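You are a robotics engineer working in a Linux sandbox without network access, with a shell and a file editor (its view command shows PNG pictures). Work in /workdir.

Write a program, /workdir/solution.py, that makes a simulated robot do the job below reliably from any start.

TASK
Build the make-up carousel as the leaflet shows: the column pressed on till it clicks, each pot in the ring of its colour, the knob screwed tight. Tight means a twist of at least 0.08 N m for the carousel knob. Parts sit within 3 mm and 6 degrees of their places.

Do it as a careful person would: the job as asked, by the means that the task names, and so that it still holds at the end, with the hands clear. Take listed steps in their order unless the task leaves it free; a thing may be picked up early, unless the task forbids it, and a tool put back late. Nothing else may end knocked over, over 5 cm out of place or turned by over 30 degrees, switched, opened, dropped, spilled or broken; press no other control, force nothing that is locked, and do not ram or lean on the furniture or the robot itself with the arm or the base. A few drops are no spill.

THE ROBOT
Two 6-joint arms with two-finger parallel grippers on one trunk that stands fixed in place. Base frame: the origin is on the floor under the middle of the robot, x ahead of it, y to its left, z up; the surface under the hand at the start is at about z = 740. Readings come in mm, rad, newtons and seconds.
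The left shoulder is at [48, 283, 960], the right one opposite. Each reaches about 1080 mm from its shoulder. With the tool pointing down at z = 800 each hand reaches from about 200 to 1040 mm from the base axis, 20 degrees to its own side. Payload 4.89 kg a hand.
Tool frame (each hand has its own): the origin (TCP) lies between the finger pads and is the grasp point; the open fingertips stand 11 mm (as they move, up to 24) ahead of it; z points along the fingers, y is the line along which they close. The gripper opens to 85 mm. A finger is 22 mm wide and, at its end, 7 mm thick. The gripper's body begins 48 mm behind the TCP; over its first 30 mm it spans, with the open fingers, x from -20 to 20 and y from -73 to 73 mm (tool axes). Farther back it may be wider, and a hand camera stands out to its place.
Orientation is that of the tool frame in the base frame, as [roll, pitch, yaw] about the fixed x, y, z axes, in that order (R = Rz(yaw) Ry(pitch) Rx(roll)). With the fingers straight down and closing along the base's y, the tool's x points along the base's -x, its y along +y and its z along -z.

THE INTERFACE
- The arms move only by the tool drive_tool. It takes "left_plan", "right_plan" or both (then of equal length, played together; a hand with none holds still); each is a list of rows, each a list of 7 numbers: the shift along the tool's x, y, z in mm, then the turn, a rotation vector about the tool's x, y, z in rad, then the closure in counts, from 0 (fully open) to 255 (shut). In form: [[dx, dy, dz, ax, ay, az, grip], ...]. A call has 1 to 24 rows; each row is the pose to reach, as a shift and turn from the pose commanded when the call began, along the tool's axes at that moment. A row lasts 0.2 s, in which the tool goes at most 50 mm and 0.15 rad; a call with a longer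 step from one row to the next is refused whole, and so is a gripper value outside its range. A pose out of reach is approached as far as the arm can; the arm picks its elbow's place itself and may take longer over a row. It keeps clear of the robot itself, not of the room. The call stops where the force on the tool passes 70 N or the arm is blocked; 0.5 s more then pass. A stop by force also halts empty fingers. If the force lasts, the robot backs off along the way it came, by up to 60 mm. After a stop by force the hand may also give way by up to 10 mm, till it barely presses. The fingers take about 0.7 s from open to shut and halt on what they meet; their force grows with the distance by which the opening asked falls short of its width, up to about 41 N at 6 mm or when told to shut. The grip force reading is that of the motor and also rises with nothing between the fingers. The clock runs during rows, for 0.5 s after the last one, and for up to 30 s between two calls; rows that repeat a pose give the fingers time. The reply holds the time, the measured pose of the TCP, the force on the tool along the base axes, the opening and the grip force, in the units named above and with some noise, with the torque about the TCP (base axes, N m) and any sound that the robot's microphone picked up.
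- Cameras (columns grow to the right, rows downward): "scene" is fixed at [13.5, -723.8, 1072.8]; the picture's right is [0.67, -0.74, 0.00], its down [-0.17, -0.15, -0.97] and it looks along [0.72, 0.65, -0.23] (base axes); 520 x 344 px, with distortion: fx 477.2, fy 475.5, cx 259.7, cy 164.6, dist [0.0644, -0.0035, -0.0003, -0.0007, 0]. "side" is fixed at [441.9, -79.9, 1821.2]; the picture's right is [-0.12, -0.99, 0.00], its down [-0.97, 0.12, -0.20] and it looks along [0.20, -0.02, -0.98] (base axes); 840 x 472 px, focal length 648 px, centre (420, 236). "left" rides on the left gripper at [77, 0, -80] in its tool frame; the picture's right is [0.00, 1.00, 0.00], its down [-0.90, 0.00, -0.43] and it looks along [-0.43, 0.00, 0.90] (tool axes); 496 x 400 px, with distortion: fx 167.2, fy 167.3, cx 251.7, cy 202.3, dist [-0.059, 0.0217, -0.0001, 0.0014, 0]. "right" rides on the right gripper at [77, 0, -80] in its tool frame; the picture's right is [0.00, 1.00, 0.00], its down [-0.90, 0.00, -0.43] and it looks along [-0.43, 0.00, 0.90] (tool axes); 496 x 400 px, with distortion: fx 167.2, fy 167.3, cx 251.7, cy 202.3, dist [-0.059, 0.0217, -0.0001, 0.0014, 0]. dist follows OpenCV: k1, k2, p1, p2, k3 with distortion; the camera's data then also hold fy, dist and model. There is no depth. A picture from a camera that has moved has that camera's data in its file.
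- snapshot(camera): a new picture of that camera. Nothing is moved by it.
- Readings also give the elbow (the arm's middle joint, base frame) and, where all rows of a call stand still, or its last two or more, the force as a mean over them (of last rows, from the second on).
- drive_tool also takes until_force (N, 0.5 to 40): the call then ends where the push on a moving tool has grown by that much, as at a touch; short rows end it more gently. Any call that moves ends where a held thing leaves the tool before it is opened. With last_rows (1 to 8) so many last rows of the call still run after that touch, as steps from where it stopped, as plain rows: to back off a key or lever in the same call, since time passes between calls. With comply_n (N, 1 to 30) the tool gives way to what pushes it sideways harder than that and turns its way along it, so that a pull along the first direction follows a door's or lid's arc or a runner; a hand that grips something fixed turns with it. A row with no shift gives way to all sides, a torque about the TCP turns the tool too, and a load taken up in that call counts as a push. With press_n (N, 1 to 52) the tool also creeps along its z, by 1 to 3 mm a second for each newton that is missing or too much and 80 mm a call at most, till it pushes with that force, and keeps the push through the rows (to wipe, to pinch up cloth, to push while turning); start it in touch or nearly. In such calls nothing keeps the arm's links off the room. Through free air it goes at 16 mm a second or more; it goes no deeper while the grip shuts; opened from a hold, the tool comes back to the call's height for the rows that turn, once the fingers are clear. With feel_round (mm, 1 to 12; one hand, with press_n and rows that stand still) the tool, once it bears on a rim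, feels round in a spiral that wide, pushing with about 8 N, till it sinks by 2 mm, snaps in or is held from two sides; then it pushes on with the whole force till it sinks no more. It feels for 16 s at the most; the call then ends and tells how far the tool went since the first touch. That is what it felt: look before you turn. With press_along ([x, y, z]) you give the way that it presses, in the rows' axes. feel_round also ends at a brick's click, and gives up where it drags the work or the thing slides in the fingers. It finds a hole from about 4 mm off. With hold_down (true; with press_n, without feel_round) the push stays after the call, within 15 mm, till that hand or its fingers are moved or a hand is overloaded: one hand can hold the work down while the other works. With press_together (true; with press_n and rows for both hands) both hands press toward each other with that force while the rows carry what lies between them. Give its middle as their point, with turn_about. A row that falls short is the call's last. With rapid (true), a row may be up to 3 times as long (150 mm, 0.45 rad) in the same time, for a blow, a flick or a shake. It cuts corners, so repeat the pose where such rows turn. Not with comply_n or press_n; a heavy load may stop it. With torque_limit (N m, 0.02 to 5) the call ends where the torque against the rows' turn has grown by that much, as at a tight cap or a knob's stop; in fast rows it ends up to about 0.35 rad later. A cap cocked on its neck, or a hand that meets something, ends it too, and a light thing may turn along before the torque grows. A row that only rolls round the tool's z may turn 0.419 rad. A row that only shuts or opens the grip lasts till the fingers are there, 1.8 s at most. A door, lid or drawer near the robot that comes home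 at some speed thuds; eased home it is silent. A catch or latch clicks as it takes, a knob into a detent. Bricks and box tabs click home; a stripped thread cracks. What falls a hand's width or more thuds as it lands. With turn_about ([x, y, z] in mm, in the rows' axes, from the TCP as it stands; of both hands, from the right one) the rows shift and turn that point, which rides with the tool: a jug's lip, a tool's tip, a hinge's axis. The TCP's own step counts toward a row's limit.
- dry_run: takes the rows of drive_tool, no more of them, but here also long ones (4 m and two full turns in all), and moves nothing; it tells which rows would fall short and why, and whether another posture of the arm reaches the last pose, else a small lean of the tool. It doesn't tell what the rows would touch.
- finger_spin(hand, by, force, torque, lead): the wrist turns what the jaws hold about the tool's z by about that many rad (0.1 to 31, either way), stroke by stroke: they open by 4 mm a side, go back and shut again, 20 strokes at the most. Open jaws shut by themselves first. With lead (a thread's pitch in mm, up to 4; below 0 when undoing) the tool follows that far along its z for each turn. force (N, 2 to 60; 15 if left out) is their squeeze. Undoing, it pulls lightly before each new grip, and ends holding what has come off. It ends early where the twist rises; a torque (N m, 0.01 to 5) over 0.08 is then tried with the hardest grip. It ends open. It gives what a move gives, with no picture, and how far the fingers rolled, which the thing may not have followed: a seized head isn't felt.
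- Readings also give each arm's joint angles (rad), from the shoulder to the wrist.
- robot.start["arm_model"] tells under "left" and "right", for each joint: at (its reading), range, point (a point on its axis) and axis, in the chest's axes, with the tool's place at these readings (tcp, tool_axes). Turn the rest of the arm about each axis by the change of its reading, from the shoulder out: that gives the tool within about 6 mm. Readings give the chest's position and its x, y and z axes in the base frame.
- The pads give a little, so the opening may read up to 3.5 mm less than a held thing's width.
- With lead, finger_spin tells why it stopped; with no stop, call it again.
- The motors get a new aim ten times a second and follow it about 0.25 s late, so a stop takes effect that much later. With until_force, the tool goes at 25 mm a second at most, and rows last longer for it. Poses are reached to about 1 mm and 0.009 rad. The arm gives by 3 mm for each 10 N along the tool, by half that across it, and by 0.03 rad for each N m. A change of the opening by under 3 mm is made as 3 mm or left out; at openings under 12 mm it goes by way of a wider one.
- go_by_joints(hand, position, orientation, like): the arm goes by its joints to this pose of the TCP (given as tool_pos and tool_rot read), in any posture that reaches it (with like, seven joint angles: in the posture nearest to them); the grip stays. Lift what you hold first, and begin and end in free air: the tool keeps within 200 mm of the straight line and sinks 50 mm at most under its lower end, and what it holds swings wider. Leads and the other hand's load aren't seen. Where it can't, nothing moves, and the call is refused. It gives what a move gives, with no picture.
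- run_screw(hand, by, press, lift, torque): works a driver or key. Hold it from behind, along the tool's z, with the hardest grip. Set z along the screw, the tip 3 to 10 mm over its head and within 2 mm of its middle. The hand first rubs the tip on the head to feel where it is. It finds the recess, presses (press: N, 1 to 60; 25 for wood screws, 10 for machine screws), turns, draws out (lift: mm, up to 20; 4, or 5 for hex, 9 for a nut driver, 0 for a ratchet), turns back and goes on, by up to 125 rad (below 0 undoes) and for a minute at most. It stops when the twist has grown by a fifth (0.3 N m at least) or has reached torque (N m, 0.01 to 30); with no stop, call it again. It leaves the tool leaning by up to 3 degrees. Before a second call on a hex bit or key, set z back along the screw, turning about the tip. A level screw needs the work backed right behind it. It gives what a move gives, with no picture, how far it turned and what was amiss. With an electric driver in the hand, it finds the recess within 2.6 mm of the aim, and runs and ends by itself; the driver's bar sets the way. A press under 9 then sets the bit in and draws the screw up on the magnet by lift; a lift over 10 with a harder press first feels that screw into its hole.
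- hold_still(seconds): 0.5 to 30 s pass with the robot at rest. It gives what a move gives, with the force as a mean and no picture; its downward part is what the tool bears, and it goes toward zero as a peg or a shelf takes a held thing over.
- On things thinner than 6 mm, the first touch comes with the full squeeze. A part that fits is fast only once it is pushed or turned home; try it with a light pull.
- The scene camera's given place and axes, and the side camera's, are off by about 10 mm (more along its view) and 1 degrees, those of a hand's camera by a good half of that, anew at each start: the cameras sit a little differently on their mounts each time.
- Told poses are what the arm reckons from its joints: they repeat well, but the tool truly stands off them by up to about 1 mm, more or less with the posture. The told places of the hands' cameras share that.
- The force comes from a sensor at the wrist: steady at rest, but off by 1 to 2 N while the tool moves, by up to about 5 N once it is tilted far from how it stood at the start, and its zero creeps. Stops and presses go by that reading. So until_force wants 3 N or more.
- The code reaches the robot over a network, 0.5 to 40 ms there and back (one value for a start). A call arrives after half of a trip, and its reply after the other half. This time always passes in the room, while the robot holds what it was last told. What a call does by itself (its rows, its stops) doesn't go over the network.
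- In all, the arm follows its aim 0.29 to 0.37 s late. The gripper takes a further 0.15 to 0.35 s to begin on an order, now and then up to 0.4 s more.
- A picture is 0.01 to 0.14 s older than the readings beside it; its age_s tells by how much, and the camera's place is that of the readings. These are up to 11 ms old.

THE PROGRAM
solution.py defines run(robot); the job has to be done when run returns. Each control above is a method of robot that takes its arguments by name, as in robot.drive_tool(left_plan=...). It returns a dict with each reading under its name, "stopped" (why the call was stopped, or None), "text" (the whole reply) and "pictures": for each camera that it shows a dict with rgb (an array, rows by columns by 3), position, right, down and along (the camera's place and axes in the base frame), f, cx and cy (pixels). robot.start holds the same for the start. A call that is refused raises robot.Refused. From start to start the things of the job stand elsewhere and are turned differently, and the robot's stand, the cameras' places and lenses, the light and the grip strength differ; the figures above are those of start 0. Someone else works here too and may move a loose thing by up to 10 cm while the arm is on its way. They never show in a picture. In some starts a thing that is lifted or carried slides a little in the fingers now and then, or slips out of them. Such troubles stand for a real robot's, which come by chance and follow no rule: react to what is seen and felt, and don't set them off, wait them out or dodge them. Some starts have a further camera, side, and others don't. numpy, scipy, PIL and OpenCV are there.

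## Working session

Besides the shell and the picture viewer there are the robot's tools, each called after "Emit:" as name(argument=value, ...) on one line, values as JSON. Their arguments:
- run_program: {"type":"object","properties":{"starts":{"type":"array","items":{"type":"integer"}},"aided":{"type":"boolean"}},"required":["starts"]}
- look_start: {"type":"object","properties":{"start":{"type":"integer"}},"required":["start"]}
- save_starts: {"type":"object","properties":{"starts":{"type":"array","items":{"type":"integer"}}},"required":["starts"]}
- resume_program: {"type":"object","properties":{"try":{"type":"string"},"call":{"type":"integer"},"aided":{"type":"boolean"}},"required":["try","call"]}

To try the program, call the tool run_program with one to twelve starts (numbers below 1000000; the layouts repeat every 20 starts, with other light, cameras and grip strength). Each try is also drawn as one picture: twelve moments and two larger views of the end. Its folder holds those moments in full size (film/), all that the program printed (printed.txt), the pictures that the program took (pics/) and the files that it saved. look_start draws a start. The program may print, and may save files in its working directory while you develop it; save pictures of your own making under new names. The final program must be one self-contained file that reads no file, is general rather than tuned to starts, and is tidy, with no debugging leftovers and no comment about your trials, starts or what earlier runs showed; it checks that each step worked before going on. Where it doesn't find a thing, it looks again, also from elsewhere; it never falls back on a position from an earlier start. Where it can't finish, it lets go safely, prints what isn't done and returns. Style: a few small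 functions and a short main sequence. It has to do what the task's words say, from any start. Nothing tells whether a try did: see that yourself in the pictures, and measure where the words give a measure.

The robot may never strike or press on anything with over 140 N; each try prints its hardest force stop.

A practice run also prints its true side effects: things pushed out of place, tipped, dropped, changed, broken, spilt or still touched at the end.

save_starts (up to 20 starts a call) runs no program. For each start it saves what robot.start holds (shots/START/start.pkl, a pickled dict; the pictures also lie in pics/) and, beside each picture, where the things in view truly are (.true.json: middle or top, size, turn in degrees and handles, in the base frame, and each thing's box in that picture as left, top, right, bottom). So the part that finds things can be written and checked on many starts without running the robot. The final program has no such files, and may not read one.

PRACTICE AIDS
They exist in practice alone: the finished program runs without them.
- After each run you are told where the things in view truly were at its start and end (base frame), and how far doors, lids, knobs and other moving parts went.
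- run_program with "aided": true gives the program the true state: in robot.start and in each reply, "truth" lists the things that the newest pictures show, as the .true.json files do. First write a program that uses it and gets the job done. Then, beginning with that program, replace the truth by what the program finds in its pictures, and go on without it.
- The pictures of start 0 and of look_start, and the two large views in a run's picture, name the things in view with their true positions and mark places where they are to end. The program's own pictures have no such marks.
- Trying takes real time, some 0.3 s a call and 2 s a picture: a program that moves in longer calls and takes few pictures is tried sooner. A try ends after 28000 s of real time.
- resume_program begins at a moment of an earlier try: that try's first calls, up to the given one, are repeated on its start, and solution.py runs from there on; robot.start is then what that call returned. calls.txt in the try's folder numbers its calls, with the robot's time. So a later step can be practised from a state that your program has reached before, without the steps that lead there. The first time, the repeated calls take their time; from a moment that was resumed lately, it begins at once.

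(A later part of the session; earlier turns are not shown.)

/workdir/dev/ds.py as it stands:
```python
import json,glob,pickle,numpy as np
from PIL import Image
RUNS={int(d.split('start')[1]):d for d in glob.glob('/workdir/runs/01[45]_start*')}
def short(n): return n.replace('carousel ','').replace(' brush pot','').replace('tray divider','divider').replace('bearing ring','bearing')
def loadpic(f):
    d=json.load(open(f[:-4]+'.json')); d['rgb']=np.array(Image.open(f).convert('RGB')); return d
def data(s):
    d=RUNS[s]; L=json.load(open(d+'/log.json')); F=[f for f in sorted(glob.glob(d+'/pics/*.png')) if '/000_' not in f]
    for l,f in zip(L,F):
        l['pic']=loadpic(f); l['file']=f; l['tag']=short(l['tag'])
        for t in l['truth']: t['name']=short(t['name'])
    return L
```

```bash
cd /workdir && cat src/d_find.py src/e_hand.py
```

```text
# ---------------------------------------------------------------- finding parts

CELL = 3.0
RING_ORBIT = 44
AREA = (260, -680), (980, 600)
LEVELS = {"divider": [34], "column": [28, 46, 64]}
RIMS = {"foot": (10, 65, 71), "large tray": (24, 85, 92), "small tray": (14, 73, 80), "bearing": (14, 7, 26)}


def floor_grid(low, high, height):
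    x, y = np.meshgrid(np.arange(low[0], high[0], CELL), np.arange(low[1], high[1], CELL), indexing="ij")
    return np.dstack([x, y, np.full_like(x, height)])


def overlay_views(views, grid, measure):
    """Average what the views measure at the points of a level grid, trusting steep views most."""
    total, weights = 0, 0.02
    for view in views:
        pixels = view.project(grid)
        weight = sample(view.open, pixels) * unit(view.camera()[:3, 3] - grid)[..., 2].clip(0) ** 4
        total, weights = total + weight * measure(view, pixels), weights + weight
    return total / weights


def roundness(view, pixels, inner, outer):
    """How well the edges round each grid point follow circles of these radii."""
    steps = np.arange(-32, 33) * CELL
    offsets = steps + 1j * steps[:, None]
    band = (abs(offsets) > inner) & (abs(offsets) < outer)
    kernel = band * np.exp(2j * np.angle(offsets)) / band.sum()
    edges = grain(np.log(sample(view.image, pixels) + 20)) * sample(view.open, pixels)[..., None]
    return cv2.filter2D(edges[..., 0], -1, kernel.real) + cv2.filter2D(edges[..., 1], -1, kernel.imag)


def likely_spots(name, views, low, high, level, taken=(), count=3):
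    """The likeliest places of a part within a rectangle, leaving out the taken (centre, radius) discs."""
    if name in RIMS:
        height, inner, outer = RIMS[name]
        grid = floor_grid(np.subtract(low, outer), np.add(high, outer), level + height)
        heat = overlay_views(views, grid, lambda view, pixels: roundness(view, pixels, inner, outer))
        tinted = overlay_views(views, grid, lambda view, pixels: 1 - sum(view.showing(c, pixels) for c in ("white", "felt")))
        heat *= 1 - cv2.GaussianBlur(tinted, (0, 0), outer / 2 / CELL)
    else:
        heat, size = 0, 7 if name in ("divider", "column") else 0.6 * SHAPES[name].radius
        for height in LEVELS.get(name, [18]):
            grid = floor_grid(np.subtract(low, 60), np.add(high, 60), level + height)
            share = overlay_views(views, grid, lambda view, pixels: view.showing(COLOURS[name], pixels))
            heat += cv2.GaussianBlur(share, (0, 0), size / CELL) - 2 * cv2.GaussianBlur(share, (0, 0), 50 / CELL)
    heat[(grid[..., :2] < low).any(-1) | (grid[..., :2] > high).any(-1)] = 0
    for centre, radius in taken:
        heat[apart(grid, centre) < radius] = 0
    spots = []
    while len(spots) < count and heat.max() > 0.08:
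        patches = cv2.connectedComponents(np.uint8(heat > 0.6 * heat.max()))[1]
        spots.append(np.r_[grid[patches == patches.flat[heat.argmax()]][:, :2].mean(0), level])
        heat[(apart(grid, spots[-1]) < 36) | (heat == heat.max())] = 0
    return spots


def find_board(views):
    """The parts board's pose and half sizes, from the felt that covers it."""
    grid = floor_grid(*AREA, FELT)
    felt = overlay_views(views, grid, lambda view, pixels: view.showing("felt", pixels)) > 0.5
    _, labels, stats, _ = cv2.connectedComponentsWithStats(cv2.morphologyEx(np.uint8(felt), cv2.MORPH_OPEN, np.ones((5, 5))))
    patch = labels == 1 + stats[1:, cv2.CC_STAT_AREA].argmax()
    centre, size, degrees = cv2.minAreaRect(np.float32(grid[patch][:, :2]))
    yaw = np.radians((degrees + 45) % 90 - 45)
    return pose((*centre, TABLE), yaw * UP), np.sort(size) / 2 + 6


def rests(name):
    """The ways in which a part may rest: turn, height of its middle, doubt of its turn, and how usual it is."""
    shape = SHAPES[name]
    around = np.arange(12) * np.pi / 6
    level, loose = (0, 0, 0), (0.15, 0.15, 0.2)
    if name == "divider":
        return ([(pose(turn=yaw / 2 * UP), shape.height / 2, loose, 1) for yaw in around]
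                + [(pose(turn=yaw / 2 * UP) @ pose(turn=(np.pi / 2, 0, 0)), 2, loose, 0.8) for yaw in around])
    ways = [(pose(), shape.height / 2, level, 1), (pose(), shape.height / 2, loose, 0.8)]
    if shape.radius < 30 and name != "column":
        ways += [(pose(turn=0.27 * heading(yaw)), shape.height / 2, loose, 0.8) for yaw in around[::2]]
    if name in COLOURS:
        ways += [(pose(turn=(np.pi, 0, 0)), shape.height / 2, level, 0.9)]
        ways += [(pose(turn=np.pi / 2 * heading(yaw)), shape.radius, (0.02, 0.02, 0.2), 0.8) for yaw in around]
    return ways


def colour_share(name, place, views, blockers=()):
    shape = SHAPES[name]
    shares = []
    for view in views:
        points = view.trace(shape, place, blockers)[0]
        inside = points * ([0.9, 0, 1] if name == "divider" else [0.7, 0.7, 0.85]) + 0.15 * shape.middle
        shares.append(view.showing(COLOURS[name], view.project(apply(place, inside))))
    return np.concatenate(shares).sum() / max(sum(map(len, shares)), 1)


def best_fit(name, spot, views):
    """The pose near a spot that explains the pictures best, and the evidence for it."""
    shape = SHAPES[name]
    tries = []
    for turn, height, doubt, usual in rests(name):
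        place = pose(spot + height * UP) @ turn @ pose(-shape.middle)
        place, score = slide(shape, place, views, {"column": 30, "divider": 24}.get(name, 14))
        tries.append((score * usual, place, doubt, usual))
    fits = []
    for _, place, doubt, usual in sorted(tries, key=lambda found: -found[0])[:6]:
        place = refine(shape, place, views, (10, 10, 5, *doubt), spans=(3, 3, 2, 1.5))
        fits.append((place, usual * (support(shape, place, views) - 0.2).sum()))
    return max(fits, key=lambda fit: fit[1])


def slot_angle(tray, views, blockers):
    """How far the large tray's slots are turned, from the bright pairs of ribs and the dividers in them."""
    angles = np.radians(np.arange(-45, 45, 0.25))
    out = heading(angles[:, None] + np.arange(4) * np.pi / 2)[:, :, None]
    across = np.cross(UP, out)
    ribs = apply(tray, [out * np.r_[20:29:2, 78:85][:, None] + 24 * UP + side * across for side in (-4.5, 0, 4.5)])
    edges = apply(tray, [out * np.r_[30:81:10][:, None] + 50 * UP + side * across for side in (-1.5, 1.5)])
    score = 0
    for view in views:
        left, gap, right = np.log(sample(view.image, view.project(ribs)).sum(-1) + 30)
        score += ((np.minimum(left, right) - gap).clip(-0.2, 0.2) * view.sees(ribs, blockers).all(0)).sum((1, 2))
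        score += 0.05 * (view.showing("pink", view.project(edges)) * view.sees(edges, blockers)).sum((0, 2, 3))
    return angles[score.argmax()]


def ring_angles(tray, views):
    """In which direction from the small tray's axis the ring of each colour lies, a third of a turn apart."""
    angles = np.radians(np.arange(360))
    shares = {}
    for pot in POTS:
        circles = apply(tray, RING_ORBIT * heading(angles)[:, None] + circle(SHAPES[pot].radius + 2, 9))
        shares[pot] = sum((view.showing(pot, view.project(circles)) * view.sees(circles)).mean(1) for view in views)
    _, first, thirds = max((sum(shares[pot][(first + third) % 360] for pot, third in zip(POTS, thirds)), first, thirds)
                           for first in range(360) for thirds in ((0, 120, 240), (0, 240, 120)))
    return {pot: np.radians(first + third) for pot, third in zip(POTS, thirds)}


# ---------------------------------------------------------------- one arm

ELBOW_UP = (0, 0.5, 0, 1.5, 2, 1.57, 0)
WRIST_LEVEL = (0.3, 0.6, 0, 2.2, 1.2, -1.36, 0)
PITCH = 1.25


class Hand:
    """An arm with its gripper and camera. Aim is the commanded pose of the tool, tool the measured one."""

    def __init__(self, robot, name):
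        self.robot, self.name, self.side = robot, name, 1 if name == "left" else -1
        self.model = {key: np.array(value, float) for key, value in robot.start["arm_model"][name].items()}
        self.chest = frame(robot.start["chest position"], robot.start["chest axes"])
        self.flange = frame(self.model["tcp"], self.model["tool_axes"])
        self.base = apply(self.chest, self.model["point"][0])
        self.home = downward((430, self.side * 480, 1050))
        self.mount, self.white = np.zeros(6), np.ones(3)
        self.closure, self.load, self.held, self.clicked = 0, None, None, False
        self.read(robot.start)

    def read(self, reply):
        self.reply = reply
        self.tool = self.aim = pose(self.reading("tool_pos"), Rotation.from_euler("xyz", self.reading("tool_rot")).as_rotvec())
        self.opening = self.reading("opening")
        self.clicked |= any(line.startswith("heard") and "snap" in line for line in reply.get("text", "").splitlines())

    def reading(self, key):
        return np.array(self.reply[f"{self.name}_{key}"], float)

    def forward(self, joints):
        """The tool's pose at these joint angles, and a point and the axis of each joint."""
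        link, points, axes = self.chest, [], []
        for point, axis, angle in zip(self.model["point"], self.model["axis"], joints - self.model["at"]):
            points.append(apply(link, point))
            axes.append(link[:3, :3] @ axis)
            link = link @ pose(point, axis * angle) @ pose(-point)
        return link @ self.flange, np.array(points), np.array(axes)

    def solve(self, target, posture=ELBOW_UP):
        """Joint angles for a tool pose, well inside the arm's limits and above the table, or None."""
        joints = np.array(posture, float)
        for _ in range(40):
            tool, points, axes = self.forward(joints)
            error = np.r_[target[:3, 3] - tool[:3, 3], 200 * turn_of(target @ np.linalg.inv(tool))]
            if np.linalg.norm(error) < 0.5:
                easy = 0.35 < joints[3] < 2.75 and abs(np.sin(joints[5])) > 0.35 and abs(joints[6]) < 2.9
                return joints if easy and points[4:6, 2].min() > TABLE + 110 else None
            rates = np.c_[np.cross(axes, tool[:3, 3] - points), 200 * axes].T
            change = rates.T @ np.linalg.solve(rates @ rates.T + 100 * np.eye(6), error)
            joints = np.clip(joints + change * min(1, 0.4 / abs(change).max()), *self.model["range"].T)
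        return None

    def reaches(self, *targets):
        return all(self.solve(target) is not None for target in targets)

    def within_reach(self, target):
        """The pose itself, or the nearest one toward the arm's base that it can take."""
        for distance in range(0, 300, 15):
            nearer = shifted(target, distance * unit((self.base - target[:3, 3]) * (1, 1, 0)))
            if self.reaches(nearer):
                return nearer
        raise Trouble(f"the {self.name} arm cannot reach far enough")

    def route(self, target):
        """The poses from here to a target; a wide turn gets one halfway, to go round as the wrist allows."""
        middle, here, there = between(self.aim, target, 0.5), self.reading("joint angles"), self.solve(target)
        if there is None or abs(there - here)[6] + np.linalg.norm(turn_of(relative(self.aim, target))) < 2.5:
            return [self.aim, target]
        middle[:3, :3] = self.forward((here + there) / 2)[0][:3, :3]
        return [self.aim, middle, target]

    def cloud(self):
        """Points on the hand and on what it holds, in the tool frame."""
        load = [apply(self.held, self.load.shape.cloud[::5])] if self.load else []
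        return np.vstack([hand_cloud(self.opening)] + load)

    def drive(self, steps, **options):
        rows = [[*map(float, step), self.closure] for step in steps]
        self.read(self.robot.drive_tool(**{f"{self.name}_plan": rows}, **options))
        if self.load and self.opening < self.load.width - 3:
            part, self.load = self.load, None
            part.place = pose((*(self.tool @ self.held)[:2, 3], FELT))
            raise Trouble(f"the {part.kind} slipped out of the fingers")

    def move(self, *waypoints, pace=45, **options):
        """Drive through the waypoints in straight lines. False where a touch or a limit ended that early."""
        path = []
        for start, end in zip((self.aim, *waypoints), waypoints):
            shift, turn = np.linalg.norm(np.split(step_of(relative(start, end)), 2), axis=1)
            count = int(max(shift / pace, turn / 0.13) + 0.998)
            path += [between(start, end, min(row / count, 1)) for row in range(1, count + 2) if count]
        for first in range(0, len(path), 22):
            start, rows = self.aim, path[first:first + 22]
            self.drive([step_of(relative(start, row)) for row in rows + rows[-1:]], **options)
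            if self.reply["stopped"] or np.linalg.norm(rows[-1][:3, 3] - self.tool[:3, 3]) > 5:
                return False
            self.aim = between(rows[-1], self.tool, 0.3)
        return True

    def go(self, *waypoints, **options):
        if not self.move(*waypoints, **options):
            raise Trouble(f"the {self.name} hand was stopped on its way")

    def stay(self, rows=1, **options):
        aim = self.aim
        self.drive(np.zeros((rows, 6)), **options)
        if not options:
            self.aim = aim

    def set_opening(self, opening, wait=True):
        self.closure = int(255 * np.clip(1 - opening / 85, 0, 1))
        if wait:
            self.stay()

    def press(self, force, **options):
        """Push straight down with this force, then ease off."""
        self.stay(10, press_n=force, press_along=list(map(float, -self.tool[2, :3])), **options)
        load = self.reading("contact_force")[2]
        if load > 5:
            self.drive([np.r_[0.3 * load * self.tool[2, :3], 0, 0, 0]] * 3)

    def swing(self, target, posture):
        """Go to a pose in another posture of the arm. False if the robot finds no way."""
        angles = Rotation.from_matrix(target[:3, :3]).as_euler("xyz")
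        try:
            self.read(self.robot.go_by_joints(hand=self.name, position=target[:3, 3].tolist(),
                                              orientation=angles.tolist(), like=list(posture)))
        except self.robot.Refused:
            return False
        return True

    def spin(self, angle):
        """Screw on what is between the fingers, then open and come back to the same point. True if the twist rose."""
        start = self.aim[:3, 3]
        self.read(self.robot.finger_spin(hand=self.name, by=angle, force=20, torque=0.15, lead=PITCH))
        rose = "twist" in (self.reply["stopped"] or "")
        self.set_opening(self.opening, wait=False)
        self.go(downward(start, np.arctan2(-self.tool[0, 1], self.tool[1, 1])))
        return rose

    def tighten(self, torque):
        """Turn with the hardest grip, in small steps, till the wrist feels this torque."""
        self.go(downward(self.aim[:3, 3], 0.5))
        self.set_opening(0)
        rest = self.reading("wrist_torque")[2]
        for _ in range(40):
            self.go(self.aim @ pose(turn=0.025 * UP))
            if self.reading("wrist_torque")[2] - rest > torque:
                return True
        return False

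    def view(self):
        picture = self.robot.snapshot(camera=self.name)["pictures"][self.name]
        return View(picture, self.mount, self.white, self.tool, self.opening)
```

```bash
cd /workdir && cat src/f_table.py
```

```text
# ---------------------------------------------------------------- what is known of the table

GRIPS = {  # height at which a part is gripped, how far the fingertips pass it, and the width there
    "foot": (42, 9, 16), "bearing": (8, 4.5, 50), "large tray": (30, 4, 32), "divider": (38, 10, 4),
    "column": (95, 18, 14), "small tray": (38, 12, 26), "knob": (21, 7, 32),
    **{pot: (SHAPES[pot].height - 10, 10, 2 * SHAPES[pot].radius) for pot in POTS},
}
SEATS = {  # what carries a part, and where on it
    "bearing": ("foot", (0, 0, 16)), "large tray": ("foot", (0, 0, 30)), "divider": ("large tray", (53, 0, 4)),
    "column": ("large tray", (0, 0, 34)), "small tray": ("large tray", (0, 0, 109)), "knob": ("small tray", (0, 0, 59)),
    **{pot: ("small tray", (RING_ORBIT, 0, 4)) for pot in POTS},
}
THREAD = 8
FLOORS = {"foot": 13, "large tray": 4, "small tray": 4}
AROUND = [pose(turn=angle * UP) for angle in np.arange(24) * np.pi / 12]


class Part:
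    def __init__(self, kind, place):
        self.kind, self.shape, self.place, self.fitted = kind, SHAPES[kind], place, False
        self.waist, self.bite, self.width = GRIPS[kind]

    @property
    def centre(self):
        return apply(self.place, self.shape.middle)

    def holds(self):
        """Tool poses in the part's frame that grip it from above with level jaws, each with its drawbacks."""
        upward = self.place[2, :3]
        level = 0 if self.kind == "divider" else np.arctan2(upward[1], upward[0])
        yaws = level + np.arange(0, 2 * np.pi, np.pi if self.kind == "divider" else np.pi / 12)
        for yaw, step, share in itertools.product(yaws, range(-11, 13), (1, 0.6, 0.3)):
            hold = downward(self.waist * UP, yaw, step * np.pi / 12) @ pose((share * self.bite - fingertip(self.width)) * UP)
            tool = self.place @ hold
            steep = np.pi - lean_of(tool)
            if steep < 1.15 and abs(tool[2, 1]) < 0.35 and (step == 0 or "tray" not in self.kind):
                yield hold, 12 * steep + 25 * (1 - share) + 4 * min(abs(step), 2)

    def rests_at(self, spot, hold):
        """Poses on the table at a spot: upright or, for a part that is upside down, lying after a quarter turn."""
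        turns = [pose()] if lean_of(self.place) < 2.2 else [pose(turn=sign * np.pi / 2 * hold[:3, 1]) for sign in (-1, 1)]
        lying = [shifted(turn, -apply(turn, self.shape.middle) * (1, 1, 0) - apply(turn, self.shape.cloud)[:, 2].min() * UP)
                 for turn in turns]
        return [pose(spot) @ yaw @ rest for rest in lying for yaw in AROUND]


class Relief:
    """A height map of what stands on the table."""

    def __init__(self, points):
        self.heights = {0: np.full((500, 700), TABLE, np.float32)}
        np.maximum.at(self.heights[0], self.cells(points), points[:, 2])

    @staticmethod
    def cells(points):
        return tuple(np.clip(points[:, :2] / CELL + (0.5, 350.5), 0, (499, 699)).astype(int).T)

    def headroom(self, points, margin):
        """By how much the points are above everything that is within the margin of them sideways."""
        if margin not in self.heights:
            self.heights[margin] = cv2.dilate(self.heights[0], np.ones([2 * int(margin / CELL) + 1] * 2, np.uint8))
        return (points[:, 2] - self.heights[margin][self.cells(points)]).min()

    def crowding(self, points):
        """0 where the points are well clear, more the tighter it gets, infinite where they would touch."""
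        if self.headroom(points, 3) < 1.5:
            return np.inf
        return sum(weight for margin, weight in ((6, 25), (9, 12), (15, 6), (24, 3)) if self.headroom(points, margin) < 1.5)


class Table:
    """The parts board, the leaflet behind it and the parts, at first as far views show them."""

    def __init__(self, views):
        self.board, self.half = find_board(views)
        self.low, self.high = self.board[:2, 3] - (390, 560), self.board[:2, 3] + (185, 560)
        leaflet = floor_grid((185, -225), (400, 225), 0).reshape(-1, 3)
        leaflet[:, 2] = 1.4 * (leaflet[:, 0] - 185)
        felt = floor_grid(-self.half, self.half, FELT - TABLE).reshape(-1, 3)
        self.fixed = apply(self.board, np.vstack([leaflet, felt]))
        self.parts, self.rings = [], {}
        for kind in SHAPES:
            count = 4 if kind == "divider" else 1
            spots = self.spots(kind, views, self.low, self.high, count=4)
            if kind == "column":  # only its shape tells it from the knob
                spots.sort(key=lambda spot: -slide(SHAPES[kind], pose(spot), views, 14)[1])
            self.parts += [Part(kind, pose((*spot[:2], FELT))) for spot in (spots + [self.board[:3, 3]] * 4)[:count]]
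        self.holders = [part.centre for part in self.parts if part.kind in ("divider", "column")]

    def __getitem__(self, kind):
        return next(part for part in self.parts if part.kind == kind)

    def spots(self, kind, views, low, high, level=TABLE + 5, count=3):
        """Likely places of a part, apart from those of other parts that look like it."""
        taken = [(part.centre, 0.75 * part.shape.radius + 6) for part in self.parts if COLOURS.get(part.kind) == COLOURS.get(kind)
                 and (part.fitted and kind in COLOURS or not part.fitted and part.kind != kind)]
        return likely_spots(kind, views, np.maximum(low, self.low), np.minimum(high, self.high), level, taken, count)

    def fitted(self):
        return [part for part in self.parts if part.fitted]

    def deck(self):
        """The topmost wide part of the carousel."""
        return [part for part in self.fitted() if part.kind in FLOORS][-1]

    def blockers(self, part=None):
        return [(other.shape, other.place) for other in self.fitted() if other is not part]

    def relocate(self, part, place):
        """Note where a loose part was found; loose parts of one kind may stand in for each other."""
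        twin = min((other for other in self.parts if other.kind == part.kind and not other.fitted),
                   key=lambda other: apart(other.centre, place[:3, 3]))
        twin.place, part.place = part.place, place

    def move_carousel(self, motion):
        for part in self.fitted():
            part.place = motion @ part.place

    def seats(self, part):
        """The poses in which a part is in its place."""
        carrier, offset = SEATS[part.kind]
        base = self[carrier].place
        if part.kind == "divider":
            slots = [base @ yaw @ pose(offset) for yaw in AROUND[::6]]
            slot = next(slot for slot in slots if all(apart(slot[:3, 3], other.centre) > 20 for other in self.fitted()))
            return [slot, slot @ AROUND[12]]
        return [base @ pose(turn=self.rings.get(part.kind, 0) * UP) @ pose(offset) @ yaw for yaw in AROUND]

    def follow_turn(self, views, load=()):
        """The trays turn freely: see how far they have. Gives that motion."""
        deck, blockers, angle = self.deck(), self.blockers() + list(load), 0
        if deck.kind == "large tray":
            angle = slot_angle(deck.place, views, list(load))
        if deck.kind == "small tray":
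            pieces = [(RINGS[pot], self.seats(self[pot])[0]) for pot in POTS]
            pieces += [(part.shape, part.place) for part in self.fitted() if part.kind in POTS]
            angle = swivel(deck.place, pieces, views, blockers)
        motion = turned(deck.place, angle)
        self.move_carousel(motion)
        return motion

    def read_rings(self, views):
        """Tell the small tray's rings by their colours, and turn its frame along with them."""
        tray = self["small tray"]
        angles = ring_angles(tray.place, views)
        self.move_carousel(turned(tray.place, angles["teal"]))
        self.rings = {pot: angle - angles["teal"] for pot, angle in angles.items()}

    def relief(self, without=None):
        return Relief(np.vstack([self.fixed] + [apply(part.place, part.shape.cloud) for part in self.parts if part is not without]))

    def levels(self, spot):
        """Heights of the surfaces near a spot that a loose part may rest on."""
        return [TABLE + 5] + [part.place[2, 3] + FLOORS[part.kind] for part in self.fitted()
                              if part.kind in FLOORS and apart(part.centre, spot) < part.shape.radius + 40]

    def inside_board(self, points):
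        return (self.half - abs(apply(np.linalg.inv(self.board), points)[..., :2])).min(-1)

    def free_spot(self, part, hands):
        """The place nearest to a part where it can stand level, with room round it and in easy reach."""
        grid = np.vstack([floor_grid(self.low + 90, self.high - 60, TABLE)[::3, ::3].reshape(-1, 3), part.centre])
        inside = self.inside_board(grid)
        grid[:, 2] = np.where(inside > 0, FELT, TABLE)
        wanted = 122 if part.kind == "foot" else part.shape.radius + 90
        others = [(other.centre, other.shape.radius - 30 * (other.kind == "bearing" and part.kind == "foot"))
                  for other in self.parts if other is not part and not (other.fitted and part.fitted)]
        gaps = np.min([apart(grid, centre) - radius for centre, radius in others + [(at, 15) for at in self.holders]], 0)
        reach = np.array([apart(grid, hand.base) for hand in hands])
        cost = apart(grid, part.centre) + 8 * (wanted - gaps).clip(0) + 4 * (abs(reach - 700) - 90).clip(0).sum(0)
        cost += 30 * ((55 if part.kind == "foot" else part.shape.radius + 35) - abs(inside)).clip(0)
        cost[-1] -= 80 * (part.kind == "foot")
        return grid[cost.argmin()]
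```

```bash
cd /workdir && cat src/g_job.py
```

```text
# ---------------------------------------------------------------- the job

def seen(part, place, views, blockers=()):
    """Whether the pictures show the part at this place."""
    tinted = part.kind not in COLOURS or colour_share(part.kind, place, views, blockers) > 0.4
    return tinted and support(part.shape, place, views, blockers).mean() > 0.22


def near(place, seat, shift=3.5, turn=0.1):
    off = step_of(relative(seat, place))
    return np.linalg.norm(off[:3]) < shift and np.linalg.norm(off[3:5]) < turn


def settled(part, place, views):
    """A loose part's pose, using that one which stands upright on the table or the felt has a known height."""
    ground = min((TABLE, FELT), key=lambda height: abs(height - place[2, 3]))
    if lean_of(place) < min(0.06, 2 / part.shape.radius) and abs(ground - place[2, 3]) < 3:
        upright = pose((*place[:2, 3], ground), turn_of(place) * UP)
        return refine(part.shape, upright, views, (3, 3, 0, 0, 0, 0.1), spans=(2, 1.5))
    return refine(part.shape, place, views, (3, 3, 1, 0.05, 0.05, 0.05), spans=(2, 1.5))


class Builder:
    def __init__(self, robot):
        self.robot = robot
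        self.hands = [Hand(robot, "left"), Hand(robot, "right")]
        self.table = self.sighted_by = None

    # ------------------------------------------------------------ moving

    def other(self, hand):
        return self.hands[hand is self.hands[0]]

    def travel(self, hand, target):
        """Bring a hand to a pose, with the other one out of its way."""
        other = self.other(hand)
        if apart(other.aim[:3, 3], other.home[:3, 3]) > 20:
            self.cross(other, other.home)
        self.cross(hand, target)

    def cross(self, hand, target):
        """Go up, across and down, clear of everything on the table."""
        corners = hand.route(target)
        height = max(hand.aim[2, 3], target[2, 3])
        if self.table:
            relief, cloud = self.table.relief(hand.load), hand.cloud()
            for (start, end), share in itertools.product(zip(corners, corners[1:]), np.linspace(0, 1, 17)):
                tool = between(start, end, share)
                height = max(height, tool[2, 3] + 15 - relief.headroom(apply(tool, cloud), 36 if hand.load else 60))
        hand.go(*[hand.within_reach(shifted(corner, (height - corner[2, 3]) * UP)) for corner in corners], target)

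    def ranked(self, hand, choices, cloud, relief):
        """Of (tool pose, cost, tag) choices, the tags of those with room and in reach, best first."""
        costs = [cost + relief.crowding(apply(tool, cloud)) + np.linalg.norm(turn_of(relative(hand.home, tool)))
                 for tool, cost, _ in choices]
        for index in np.argsort(costs):
            tool, _, tag = choices[index]
            if costs[index] < np.inf and hand.reaches(tool, shifted(tool, 70 * UP)):
                yield tag

    def hands_for(self, spot):
        return sorted(self.hands, key=lambda hand: apart(hand.base, spot) - 30 * (hand is self.sighted_by))

    # ------------------------------------------------------------ looking

    def view_from(self, hand, tool):
        if self.table:
            tool = shifted(tool, max(0, 25 - self.table.relief(hand.load).headroom(apply(tool, hand.cloud()), 24)) * UP)
        self.travel(hand, hand.within_reach(tool))
        return hand.view()

    def look_round(self, hand, spot, height=915):
        hand.set_opening(85, wait=False)
        return [self.view_from(hand, downward((spot[0] + dx, spot[1] + dy, height)))
                for dx, dy in ((-20, -70 * hand.side), (110, 0), (-20, 70 * hand.side))]

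    def survey(self):
        """Pictures of the whole table."""
        views = []
        for hand in self.hands:
            own = [self.view_from(hand, downward((x, hand.side * y - 40, 1000)))
                   for x, y in ((540, 330), (770, 330), (770, 40), (540, 40))]
            hand.white[:] = colour_cast(own)
            views += own
        return views

    def calibrate(self, hand, spot):
        """Find how the hand's camera sits on its mount, from views of the foot from all sides."""
        views = self.look_round(hand, spot, 890)
        for yaw, tilt in ((1.5, 0), (0.7, -0.35), (0, 0), (-0.7, 0.4), (-1.5, 0)):
            tool = downward((0, 0, 925), yaw, tilt)
            eye, ray = apply(tool, (77, 0, -80)), tool[:3, :3] @ (-0.25, 0, 0.97)
            views.append(self.view_from(hand, shifted(tool, (spot - eye + ray * (eye[2] - FELT - 10) / ray[2]) * (1, 1, 0))))
        shape, hand.mount[:] = SHAPES["foot"], 0
        place = refine(shape, pose(spot), views, (20, 20, 5, 0.05, 0.05, 0), spans=(14, 12, 8, 5, 3, 2, 1.5), mount=hand.mount)
        if min(support(shape, place, [view]).mean() for view in views) < 0.35:
            hand.mount[:] = 0
            raise Trouble(f"the {hand.name} camera doesn't show the foot clearly")

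    def get_ready(self):
        """Find the board and the parts, and calibrate the cameras."""
        views = self.survey()
        self.table = Table(views)
        for hand in self.hands[::-1]:
            self.calibrate(hand, self.table["foot"].place[:3, 3])
        self.table = Table(views)

    def recognise(self, part, spot, views):
        """The pose of a part that the pictures show near a spot, or None."""
        fits = []
        searches = [self.table.spots(part.kind, views, spot[:2] - 140, spot[:2] + 140, level) for level in self.table.levels(spot)]
        if part.place[2, 3] > FELT + 10:
            searches.append([part.place[:3, 3]])
        for guesses in searches:
            for guess in sorted(guesses, key=lambda guess: apart(guess, spot) * (part.kind == "divider")):
                place, evidence = best_fit(part.kind, guess, views)
                if seen(part, place, views):
                    fits.append((evidence, place))
                    break
        return max(fits, key=lambda fit: fit[0])[1] if fits else None

    def guesses(self, part):
        yield from (part.centre, part.centre)
        yield from self.table.spots(part.kind, self.survey(), self.table.low, self.table.high)
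        if self.table.fitted():
            yield self.table.deck().centre

    def find(self, part):
        """Look for a loose part where it was last, then all over the table. Gives the close views of it."""
        for spot in self.guesses(part):
            for _ in range(3):
                views = self.look_round(self.hands_for(spot)[0], spot, max(915, spot[2] + 70))
                place = self.recognise(part, spot, views)
                if place is None:
                    break
                self.table.relocate(part, settled(part, place, views))
                if apart(part.centre, spot) < 35:
                    return views
                spot = part.centre
        raise Trouble(f"the {part.kind} is not to be found")

    def sight(self, hand):
        """Measure with this hand's camera where the carousel stands and how it is turned. Gives the views."""
        deck, self.sighted_by = self.table.deck(), None
        top = max(part.place[2, 3] + part.shape.height for part in self.table.fitted())
        for _ in range(3):
            views = self.look_round(hand, deck.centre, max(880, top + 45))
            blockers = self.table.blockers(deck)
            place, _ = slide(deck.shape, deck.place, views, 8, blockers)
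            place[2, 3] = deck.place[2, 3]
            place = refine(deck.shape, place, views, (4, 4, 0, 0, 0, 0), blockers)
            if all(seen(deck, place, [view], blockers) for view in views):
                self.table.move_carousel(pose(place[:3, 3] - deck.place[:3, 3]))
                if deck.kind == "small tray":
                    self.table.read_rings(views)
                self.table.follow_turn(views)
                self.sighted_by = hand
                return views
            for spot in self.table.spots(deck.kind, views, place[:2, 3] - 150, place[:2, 3] + 150, place[2, 3], 1):
                self.table.move_carousel(pose(spot - deck.place[:3, 3]))
        raise Trouble("the carousel is not where it was")

    # ------------------------------------------------------------ picking up and putting down

    def goal_for(self, hand, part, held, goals):
        """Of the poses that a held part may go to, the one that suits the hand best, or None."""
        choices = [(goal @ np.linalg.inv(held), 0, goal) for goal in goals]
        choices = [choice for choice in choices if lean_of(choice[0]) > np.pi - 1.15]
        return next(self.ranked(hand, choices, hand_cloud(part.width + 12), self.table.relief(part)), None)

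    def plan(self, part, goals):
        """A hand and a hold with which it can both take the part and bring it to one of its goals(hold)."""
        choices = [(part.place @ hold, cost, hold) for hold, cost in part.holds()]
        for hand in self.hands_for(part.centre):
            for hold in self.ranked(hand, choices, hand_cloud(part.width + 18), self.table.relief(part)):
                if self.goal_for(hand, part, np.linalg.inv(hold), goals(hold)) is not None:
                    return hand, hold
        raise Trouble(f"there is no room to grip the {part.kind}")

    def pick(self, hand, part, hold, views):
        """Take a last look from just above the part, then grip it."""
        back = pose((apply(np.linalg.inv(hold), part.shape.cloud)[:, 2].min() - fingertip(part.width) - 12) * UP)
        hand.set_opening(part.width + 18, wait=False)
        self.travel(hand, part.place @ hold @ back)
        latest = hand.view()
        place = refine(part.shape, part.place, [latest], (3, 3, 0, 0, 0, 0.02))
        if not seen(part, place, [latest]) or not near(place, part.place, 4):
            raise Trouble(f"the {part.kind} is no longer where it was")
        part.place = settled(part, place, [view for view in views if seen(part, place, [view])] + [latest])
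        hand.go(part.place @ hold @ back)
        if not hand.move(part.place @ hold, pace=4, until_force=5):
            raise Trouble(f"the fingers touched something beside the {part.kind}")
        hand.set_opening(0)
        if abs(hand.opening - part.width) > 3.5:
            raise Trouble(f"the fingers didn't close on the {part.kind}")
        hand.load, hand.held, hand.clicked = part, np.linalg.inv(hold), False

    def check_hold(self, hand, view):
        """See whether the held part has slid in the fingers, and allow for that."""
        shape, expected = hand.load.shape, hand.tool @ hand.held
        place = refine(shape, expected, [view], (3, 0, 3, 0, 0.05, 0), axes=hand.tool, spans=(5, 3, 2, 1.5))
        if not near(place, expected, 3, 0.06):
            hand.held = relative(hand.tool, place)

    def carry(self, hand, goal):
        """Bring the held part over a goal. Gives the view from there."""
        part = hand.load
        rise = max(25, 10 - self.table.relief(part).headroom(apply(goal, part.shape.cloud), 9))
        self.travel(hand, shifted(goal, rise * UP) @ np.linalg.inv(hand.held))
        view = hand.view()
        self.check_hold(hand, view)
        return view

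    def lower(self, hand, goal):
        """Let the held part down to a goal till it touches. Gives how far above the goal that is."""
        target = goal @ np.linalg.inv(hand.held)
        hand.go(shifted(target, (hand.aim - target)[2, 3] * UP))
        hand.move(shifted(target, -8 * UP), pace=3, until_force=4)
        return (hand.tool - target)[2, 3]

    def release(self, hand):
        part, hand.load = hand.load, None
        hand.set_opening(part.width + 12)
        hand.go(hand.within_reach(shifted(hand.aim, (part.shape.height - part.waist + 45) * UP)))

    def put_down(self, hand, goals):
        goal = self.goal_for(hand, hand.load, hand.held, goals)
        goal = goals[0] if goal is None else goal
        self.carry(hand, goal)
        self.lower(hand, goal)
        hand.load.place = hand.tool @ hand.held
        self.release(hand)

    def move_aside(self, part, views, spot):
        """Set a part down at a spot: upright or, if it is upside down, on its side first."""
        hand, hold = self.plan(part, lambda hold: part.rests_at(spot, hold))
        goals = part.rests_at(spot, hold)
        self.pick(hand, part, hold, views)
        self.put_down(hand, goals)

    def let_go(self):
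        """Free both hands: what they hold is stood on the table."""
        for hand in self.hands:
            part = hand.load
            if part:
                part.place = hand.tool @ hand.held
                self.put_down(hand, part.rests_at(self.table.free_spot(part, [hand]), np.linalg.inv(hand.held)))
            elif hand.closure == 255:
                hand.set_opening(hand.opening + 14)

    # ------------------------------------------------------------ the leaflet's steps

    def place_foot(self):
        """The foot has to stand level, with room round it for the trays."""
        foot = self.table["foot"]
        views = self.find(foot)
        spot = self.table.free_spot(foot, self.hands)
        if apart(spot, foot.centre) > 1 or lean_of(foot.place) > 0.01:
            self.move_aside(foot, views, spot)
            self.find(foot)
        if lean_of(foot.place) > 0.01:
            raise Trouble("the foot doesn't stand level")
        foot.fitted = True

    def fetch(self, part):
        """Pick a part up, standing it upright first where need be. Gives the hand."""
        for _ in range(4):
            if self.sighted_by is not self.hands_for(part.centre)[0]:
                self.sight(self.hands_for(part.centre)[0])
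            views = self.find(part)
            if lean_of(part.place) > 0.5:
                self.move_aside(part, views, self.table.free_spot(part, self.hands_for(part.centre)[:1]))
                continue
            hand, hold = self.plan(part, lambda hold: self.table.seats(part))
            self.pick(hand, part, hold, views)
            return hand
        raise Trouble(f"the {part.kind} doesn't stay upright")

    def insert(self, hand):
        """Let the held part down into its seat, feeling for the way in if it bears on a rim. Gives the seat."""
        part = hand.load
        seat = self.goal_for(hand, part, hand.held, self.table.seats(part))
        view = self.carry(hand, seat)
        if part.kind in ("divider", *POTS):
            seat = self.table.follow_turn([view], [(part.shape, hand.tool @ hand.held)]) @ seat
        gap, slack = self.lower(hand, seat), 5 if part.kind == "column" else 3
        if gap > slack:
            hand.press(10, feel_round=4)
            hand.move(shifted(hand.aim, -(gap + 5) * UP), pace=3, until_force=4)
            gap = (hand.tool @ hand.held - seat)[2, 3]
        if not -5 < gap < slack:
            self.sighted_by = None
            raise Trouble(f"the {part.kind} doesn't go into its place")
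        return seat

    def press_home(self, hand):
        for force in (20, 30, 40, 52):
            if not hand.clicked:
                hand.press(force)
        if not hand.clicked:
            raise Trouble("the column doesn't click")

    def check_seat(self, part, hand):
        """Look whether a fitted part sits where it should."""
        views, blockers = self.sight(hand), self.table.blockers(part)
        place = refine(part.shape, part.place, views, (3, 3, 2, 0.05, 0.05, 0.05), blockers)
        return near(place, part.place) and seen(part, place, views, blockers)

    def fit(self, part):
        hand = self.hands_for(part.centre)[0]
        if not part.fitted:
            hand = self.fetch(part)
            part.place = self.insert(hand)
            if part.kind == "column":
                self.press_home(hand)
            if part.kind == "knob":
                hand.spin(2 * np.pi)
                part.place = shifted(part.place, -PITCH * UP)
            part.fitted = True
            self.release(hand)
        if not self.check_seat(part, hand) and part.kind != "column":
            part.fitted = False
            raise Trouble(f"the {part.kind} doesn't sit right")

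    def approach_column(self, helper):
        """Swing a hand level, beside the carousel. Gives its way in to the column between the trays."""
        middle = self.table["column"].place[:3, 3] + 46 * UP
        self.cross(helper, helper.home)
        for skew in (0.15, 0.35, 0.6, 0):
            toward = unit((middle - helper.base) * (1, 1, 0)) @ pose(turn=-helper.side * skew * UP)[:3, :3]
            grip = frame(middle - 10 * toward, [UP, np.cross(toward, UP), toward])
            way = [shifted(grip, 140 * UP - 150 * toward), shifted(grip, -115 * toward), grip]
            if all(helper.solve(tool, WRIST_LEVEL) is not None for tool in way) and helper.swing(way[0], WRIST_LEVEL):
                return way
        raise Trouble("the column is out of the other hand's reach")

    def screw_tight(self):
        """One hand holds the column, which would turn along, while the other turns the knob till it is tight."""
        knob = self.table["knob"]
        hand = self.sighted_by or self.hands[0]
        helper = self.other(hand)
        knob.place = shifted(self.table.seats(knob)[0], -THREAD * UP)
        grip = downward(knob.place[:3, 3] + (knob.waist - knob.bite + fingertip(knob.width)) * UP)
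        self.sight(helper)
        way = self.approach_column(helper)
        try:
            helper.set_opening(50, wait=False)
            helper.go(way[1])
            helper.go(way[2], pace=5, until_force=6)
            helper.set_opening(0)
            hand.set_opening(knob.width + 16, wait=False)
            self.cross(hand, shifted(grip, 40 * UP))
            hand.go(grip, pace=4, until_force=5)
            tight = any(hand.spin(10) for _ in range(7)) and hand.tighten(0.2)
        finally:
            hand.set_opening(knob.width + 16)
            self.cross(hand, hand.home)
            helper.set_opening(50)
            helper.move(way[1], way[0])
            helper.swing(helper.home, ELBOW_UP)
        if not (tight and self.check_seat(knob, hand)):
            raise Trouble("the knob is not screwed tight")

    def keep_trying(self, step, *arguments):
        for attempt in range(5):
            try:
                self.let_go()
                return step(*arguments)
            except (Trouble, self.robot.Refused) as trouble:
                if attempt == 4:
                    raise
                print(f"Trying again: {trouble}.")


def run(robot):
    builder = Builder(robot)
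    try:
        builder.keep_trying(builder.get_ready)
        builder.keep_trying(builder.place_foot)
        for part in builder.table.parts[1:]:
            builder.keep_trying(builder.fit, part)
        builder.keep_trying(builder.screw_tight)
        print("The carousel is built.")
    except (Trouble, robot.Refused) as trouble:
        parts = builder.table.parts if builder.table else []
        print(f"Not finished: {trouble}. Not fitted:", ", ".join(part.kind for part in parts if not part.fitted) or "anything")
        builder.let_go()
    for hand in builder.hands:
        builder.cross(hand, hand.home)
```

```bash
cd /workdir && cat dev/dbg.py dev/rec.py dev/build.sh dev/lab.py; ls runs | tail -20; nproc
```

```text
# ======== DEBUG (not part of the final program)
import time as _time, traceback as _tb, warnings as _w, pickle as _pk
_w.filterwarnings("ignore")
np.set_printoptions(precision=1, suppress=True, linewidth=220)
_S = dict(truth=[], t=0, pics=[], calls=0, b=None, t0=_time.time(), tc={}, views=[])
def _short(n): return n.replace('carousel ', '').replace(' brush pot', '').replace('tray divider', 'divider').replace('bearing ring', 'bearing')
_print = print
def _log(*a):
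    with open('log.txt', 'a') as f: _print(f"[{_S['calls']:4d} {_S['t']:6.1f}]", *a, file=f)
def print(*a): _log('PRINT', *a); _print(f"[{_S['calls']}]", *a)
def _terr(part, place=None):
    place = part.place if place is None else place
    c = apply(place, part.shape.middle); tt = [t for t in _S['truth'] if _short(t['name']) == part.kind]
    if not tt: return f"at {c} lean {np.degrees(lean_of(place)):.1f}"
    t = min(tt, key=lambda t: np.linalg.norm(t['centre'] - c))
    return f"at {c} lean {np.degrees(lean_of(place)):.1f} ERR {c - t['centre']} tt {t['tilt']} yaw {t['yaw']}"
class _Robot:
    def __init__(s, r): s._r = r; s.start = r.start; s.Refused = r.Refused
    def __getattr__(s, name):
        f = getattr(s._r, name)
        def g(**k):
            _S['calls'] += 1; t0 = _time.time()
            try: r = f(**k)
            except s.Refused as e:
                _log('REFUSED', name, e); raise
            _S['tc'][name] = _S['tc'].get(name, 0) + _time.time() - t0
            _S['t'] = r.get('time_s', _S['t'])
            if name == 'snapshot': _S['truth'] = r.get('truth') or []
            else:
                ex = [l[:150] for l in r['text'].split('\n') if l and not l.startswith(('left_', 'right_', 'chest', 'time_s', 'left joints', 'right joints'))]
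                ex = [l for l in ex if 'changed by as much as was asked' not in l]
                if ex: _log('   reply', name, ex)
            return r
        return g
def _wrap(cls, name, after=None, before=None):
    f = getattr(cls, name)
    def g(self, *a, **k):
        if before: before(self, *a, **k)
        r = f(self, *a, **k)
        if after: after(r, self, *a, **k)
        return r
    setattr(cls, name, g)
def _sup(part, views, bl=()): return [round(float(support(part.shape, part.place, [v], bl).mean()), 2) for v in views]
def _view(r, h):
    b = _S['b']
    _S['pics'].append(dict(call=_S['calls'], hand=h.name, tool=h.tool, opening=float(h.opening), mount=h.mount.copy(), white=h.white.copy(), truth=_S['truth'],
        load=h.load.kind if h.load else None, held=h.held, parts=[(p.kind, p.place, p.fitted) for p in b.table.parts] if b.table else [], rings=dict(b.table.rings) if b.table else {}))
def _sighted(r, b, h):
    _S['views'] = r; d = b.table.deck()
    _log('sighted', h.name, d.kind, _terr(d), 'turn %.1f' % np.degrees(turn_of(d.place)[2]), _sup(d, r, b.table.blockers(d)))
def _hold(r, b, h, view):
    m = h.load.shape.middle; nom = h.tool @ _S['held']
    tt = [t for t in _S['truth'] if _short(t['name']) == h.load.kind]
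    slid = apply(np.linalg.inv(h.tool), min((t['centre'] for t in tt), key=lambda c: np.linalg.norm(c - apply(nom, m)))) - apply(_S['held'], m) if tt else ''
    _log('hold', 'CHANGED' if h.held is not _S['held'] else 'kept', apply(h.held, m) - apply(_S['held'], m), np.degrees(turn_of(h.held @ np.linalg.inv(_S['held']))), 'true slide', slid, _terr(h.load, h.tool @ h.held), 'sup %.2f' % support(h.load.shape, h.tool @ h.held, [view]).mean())
_wrap(Hand, 'view', _view)
_wrap(Builder, '__init__', lambda r, b, robot: _S.update(b=b))
_wrap(Builder, 'calibrate', lambda r, b, h, spot: _log('calibrated', h.name, h.mount))
_wrap(Builder, 'get_ready', lambda r, b: _log('stock', b.table.board[:2, 3], ' '.join('%s %.0f,%.0f' % (p.kind, *p.centre[:2]) for p in b.table.parts)))
_wrap(Builder, 'fit', before=lambda b, p: _log('==== fit', p.kind))
_wrap(Builder, 'check_seat', lambda r, b, p, h: _log('checked', r, p.kind, _terr(p), _sup(p, _S['views'], b.table.blockers(p))))
_wrap(Builder, 'find', lambda r, b, p: _log('found', p.kind, _terr(p), _sup(p, r)))
_wrap(Builder, 'sight', _sighted)
_wrap(Table, 'follow_turn', lambda r, t, v, load=(): load and _log('turned by %.1f' % np.degrees(turn_of(r)[2]), 'now %.1f' % np.degrees(turn_of(t.deck().place)[2]), _terr(t.deck())))
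_wrap(Builder, 'move_aside', before=lambda b, p, v, spot: _log('move aside', p.kind, spot))
_wrap(Builder, 'pick', lambda r, b, h, p, hold, v: _log('picked', h.name, p.kind, _terr(p), 'open', h.opening, 'steep %.0f' % (180 - np.degrees(lean_of(h.tool))), 'F', h.reading('contact_force')))
_wrap(Builder, 'check_hold', before=lambda b, h, *a: _S.update(held=h.held), after=_hold)
_wrap(Builder, 'lower', lambda r, b, h, goal, *a, **k: _log('lowered gap %.1f' % r, 'goal', goal[:3, 3], 'off', (h.tool @ h.held)[:2, 3] - goal[:2, 3], 'F', h.reading('contact_force')))
_wrap(Hand, 'press', lambda r, h, force, *a, **k: _log('pressed', force, k, h.tool[:3, 3], h.reading('contact_force')))
_wrap(Hand, 'spin', lambda r, h, *a: _log('spun', r, h.tool[:3, 3], h.reading('contact_force')))
_wrap(Hand, 'tighten', lambda r, h, *a: _log('tightened', r, h.reading('wrist_torque')[2], 'yaw %.2f' % np.arctan2(-h.tool[0, 1], h.tool[1, 1]), 'helper', _S['b'].other(h).opening, _S['b'].other(h).reading('contact_force')))
_wrap(Builder, 'approach_column', lambda r, b, h: _log('helper swung', h.reading('joint angles')))
_run = run
def run(robot):
    try: _run(_Robot(robot))
    except Exception: print(_tb.format_exc()[-700:])
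    _log('END real %.0f s' % (_time.time() - _S['t0']), 'cpu %.0f' % _time.process_time(), {k: round(v) for k, v in _S['tc'].items()})
    _pk.dump(_S['pics'], open('pics.pkl', 'wb'))
exec(open('/workdir/dev/lab.py').read())
import re
def record(run):
    d=glob.glob(f'/workdir/runs/{run}*')[0]; L=pickle.load(open(d+'/pics.pkl','rb')); out={}
    F=[f for f in sorted(glob.glob(d+'/pics/*.png'),key=lambda f:int(f.split('/')[-1].split('_')[0])) if '/000_' not in f]
    for l,f in zip(L,F):
        l['file']=f
        for t in l['truth']: t['name']=short(t['name'])
        out[l['call']]=l
    return out
def V(l): return View(loadpic(l['file']),l['mount'],l['white'],l['tool'],l['opening'])
def tr(l,kind): return [t for t in l['truth'] if t['name']==kind]
def events(run,pat):
    d=glob.glob(f'/workdir/runs/{run}*')[0]
    return [(int(x[1:5]),x[14:].strip()) for x in open(d+'/log.txt') if x[0]=='[' and re.search(pat,x)]
def last(R,call,n=3): return [R[k] for k in sorted(R) if k<=call][-n:]
def mktable(l,board=None):
    T=Table.__new__(Table); T.parts=[]; T.rings=l.get('rings',{})
    for k,p,f in l['parts']:
        q=Part(k,p); q.fitted=f; T.parts.append(q)
    T.low,T.high=np.array([260,-680.]),np.array([1000,600.]); T.fixed=np.zeros((0,3)); T.holders=[]
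    return T
class _R: start=pickle.load(open('/workdir/shots/0/start.pkl','rb')); Refused=KeyError
def mkbuilder(l):
    b=Builder(_R); b.table=mktable(l); return b
def runs(prefix): return sorted(d.split('/')[-1] for d in glob.glob(f'/workdir/runs/{prefix}*'))
#!/bin/bash
cd /workdir; cat src/[a-z]_*.py > solution.py
if [ "$1" != final ]; then cat dev/dbg.py >> solution.py; fi
python3 -c "import ast;ast.parse(open('solution.py').read())" && python3 -m pyflakes solution.py 2>/dev/null | head; wc -l solution.py
import sys,glob,time
sys.path.insert(0,'/workdir/dev')
from ds import *
for _f in sorted(glob.glob('/workdir/src/[a-y]_*.py')): exec(compile(open(_f).read(),_f,'exec'))
np.set_printoptions(precision=2,suppress=True,linewidth=200)
def toolof(l):
    T=np.eye(4); T[:3,:3]=l['R']; T[:3,3]=l['p']; return T
def mkview(l,mounts): return View(l['pic'],mounts[l['hand']],mounts.get(l['hand']+'w',np.ones(3)),toolof(l),l['opening'])
def overlay(view,items,half=None,sc=4,blockers=(),centre=None):
    P=[view.trace(s,p,blockers)[1] for s,p in items]
    if centre is None: centre=view.project(apply(items[0][1],items[0][0].middle))
    c=np.round(centre).astype(int)
    if half is None: half=40
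    im=cv2.getRectSubPix(np.ascontiguousarray(view.rgb),(2*half+1,2*half+1),(float(np.clip(c[0],0,495)),float(np.clip(c[1],0,399))))
    c=np.clip(c,0,[495,399])
    im=cv2.resize((255*(im/255.)**0.65).astype(np.uint8),None,fx=sc,fy=sc,interpolation=cv2.INTER_CUBIC)
    for pix in P:
        for u in (pix-c+half+0.5)*sc-0.5: cv2.circle(im,(int(round(u[0])),int(round(u[1]))),1,(255,0,0),-1)
    return im
def sheet(ims,cols,out):
    h=max(i.shape[0] for i in ims); w=max(i.shape[1] for i in ims)
    W=np.zeros((h*((len(ims)+cols-1)//cols),w*cols,3),np.uint8)
    for k,i in enumerate(ims): W[k//cols*h:k//cols*h+i.shape[0],k%cols*w:k%cols*w+i.shape[1]]=i
    Image.fromarray(W).save(out)
def truepose(t):
    c=np.array(t['centre']); return pose(c-[0,0,t['size'][2]/2],np.radians(t['yaw'])*UP)
015_start17
015_start2
015_start3
015_start4
015_start5
015_start7
016_start0
017_start0
018_start0
018_start111
018_start21
018_start42
018_start66
018_start88
019_start0
019_start111
019_start21
019_start42
019_start66
019_start88
2
```

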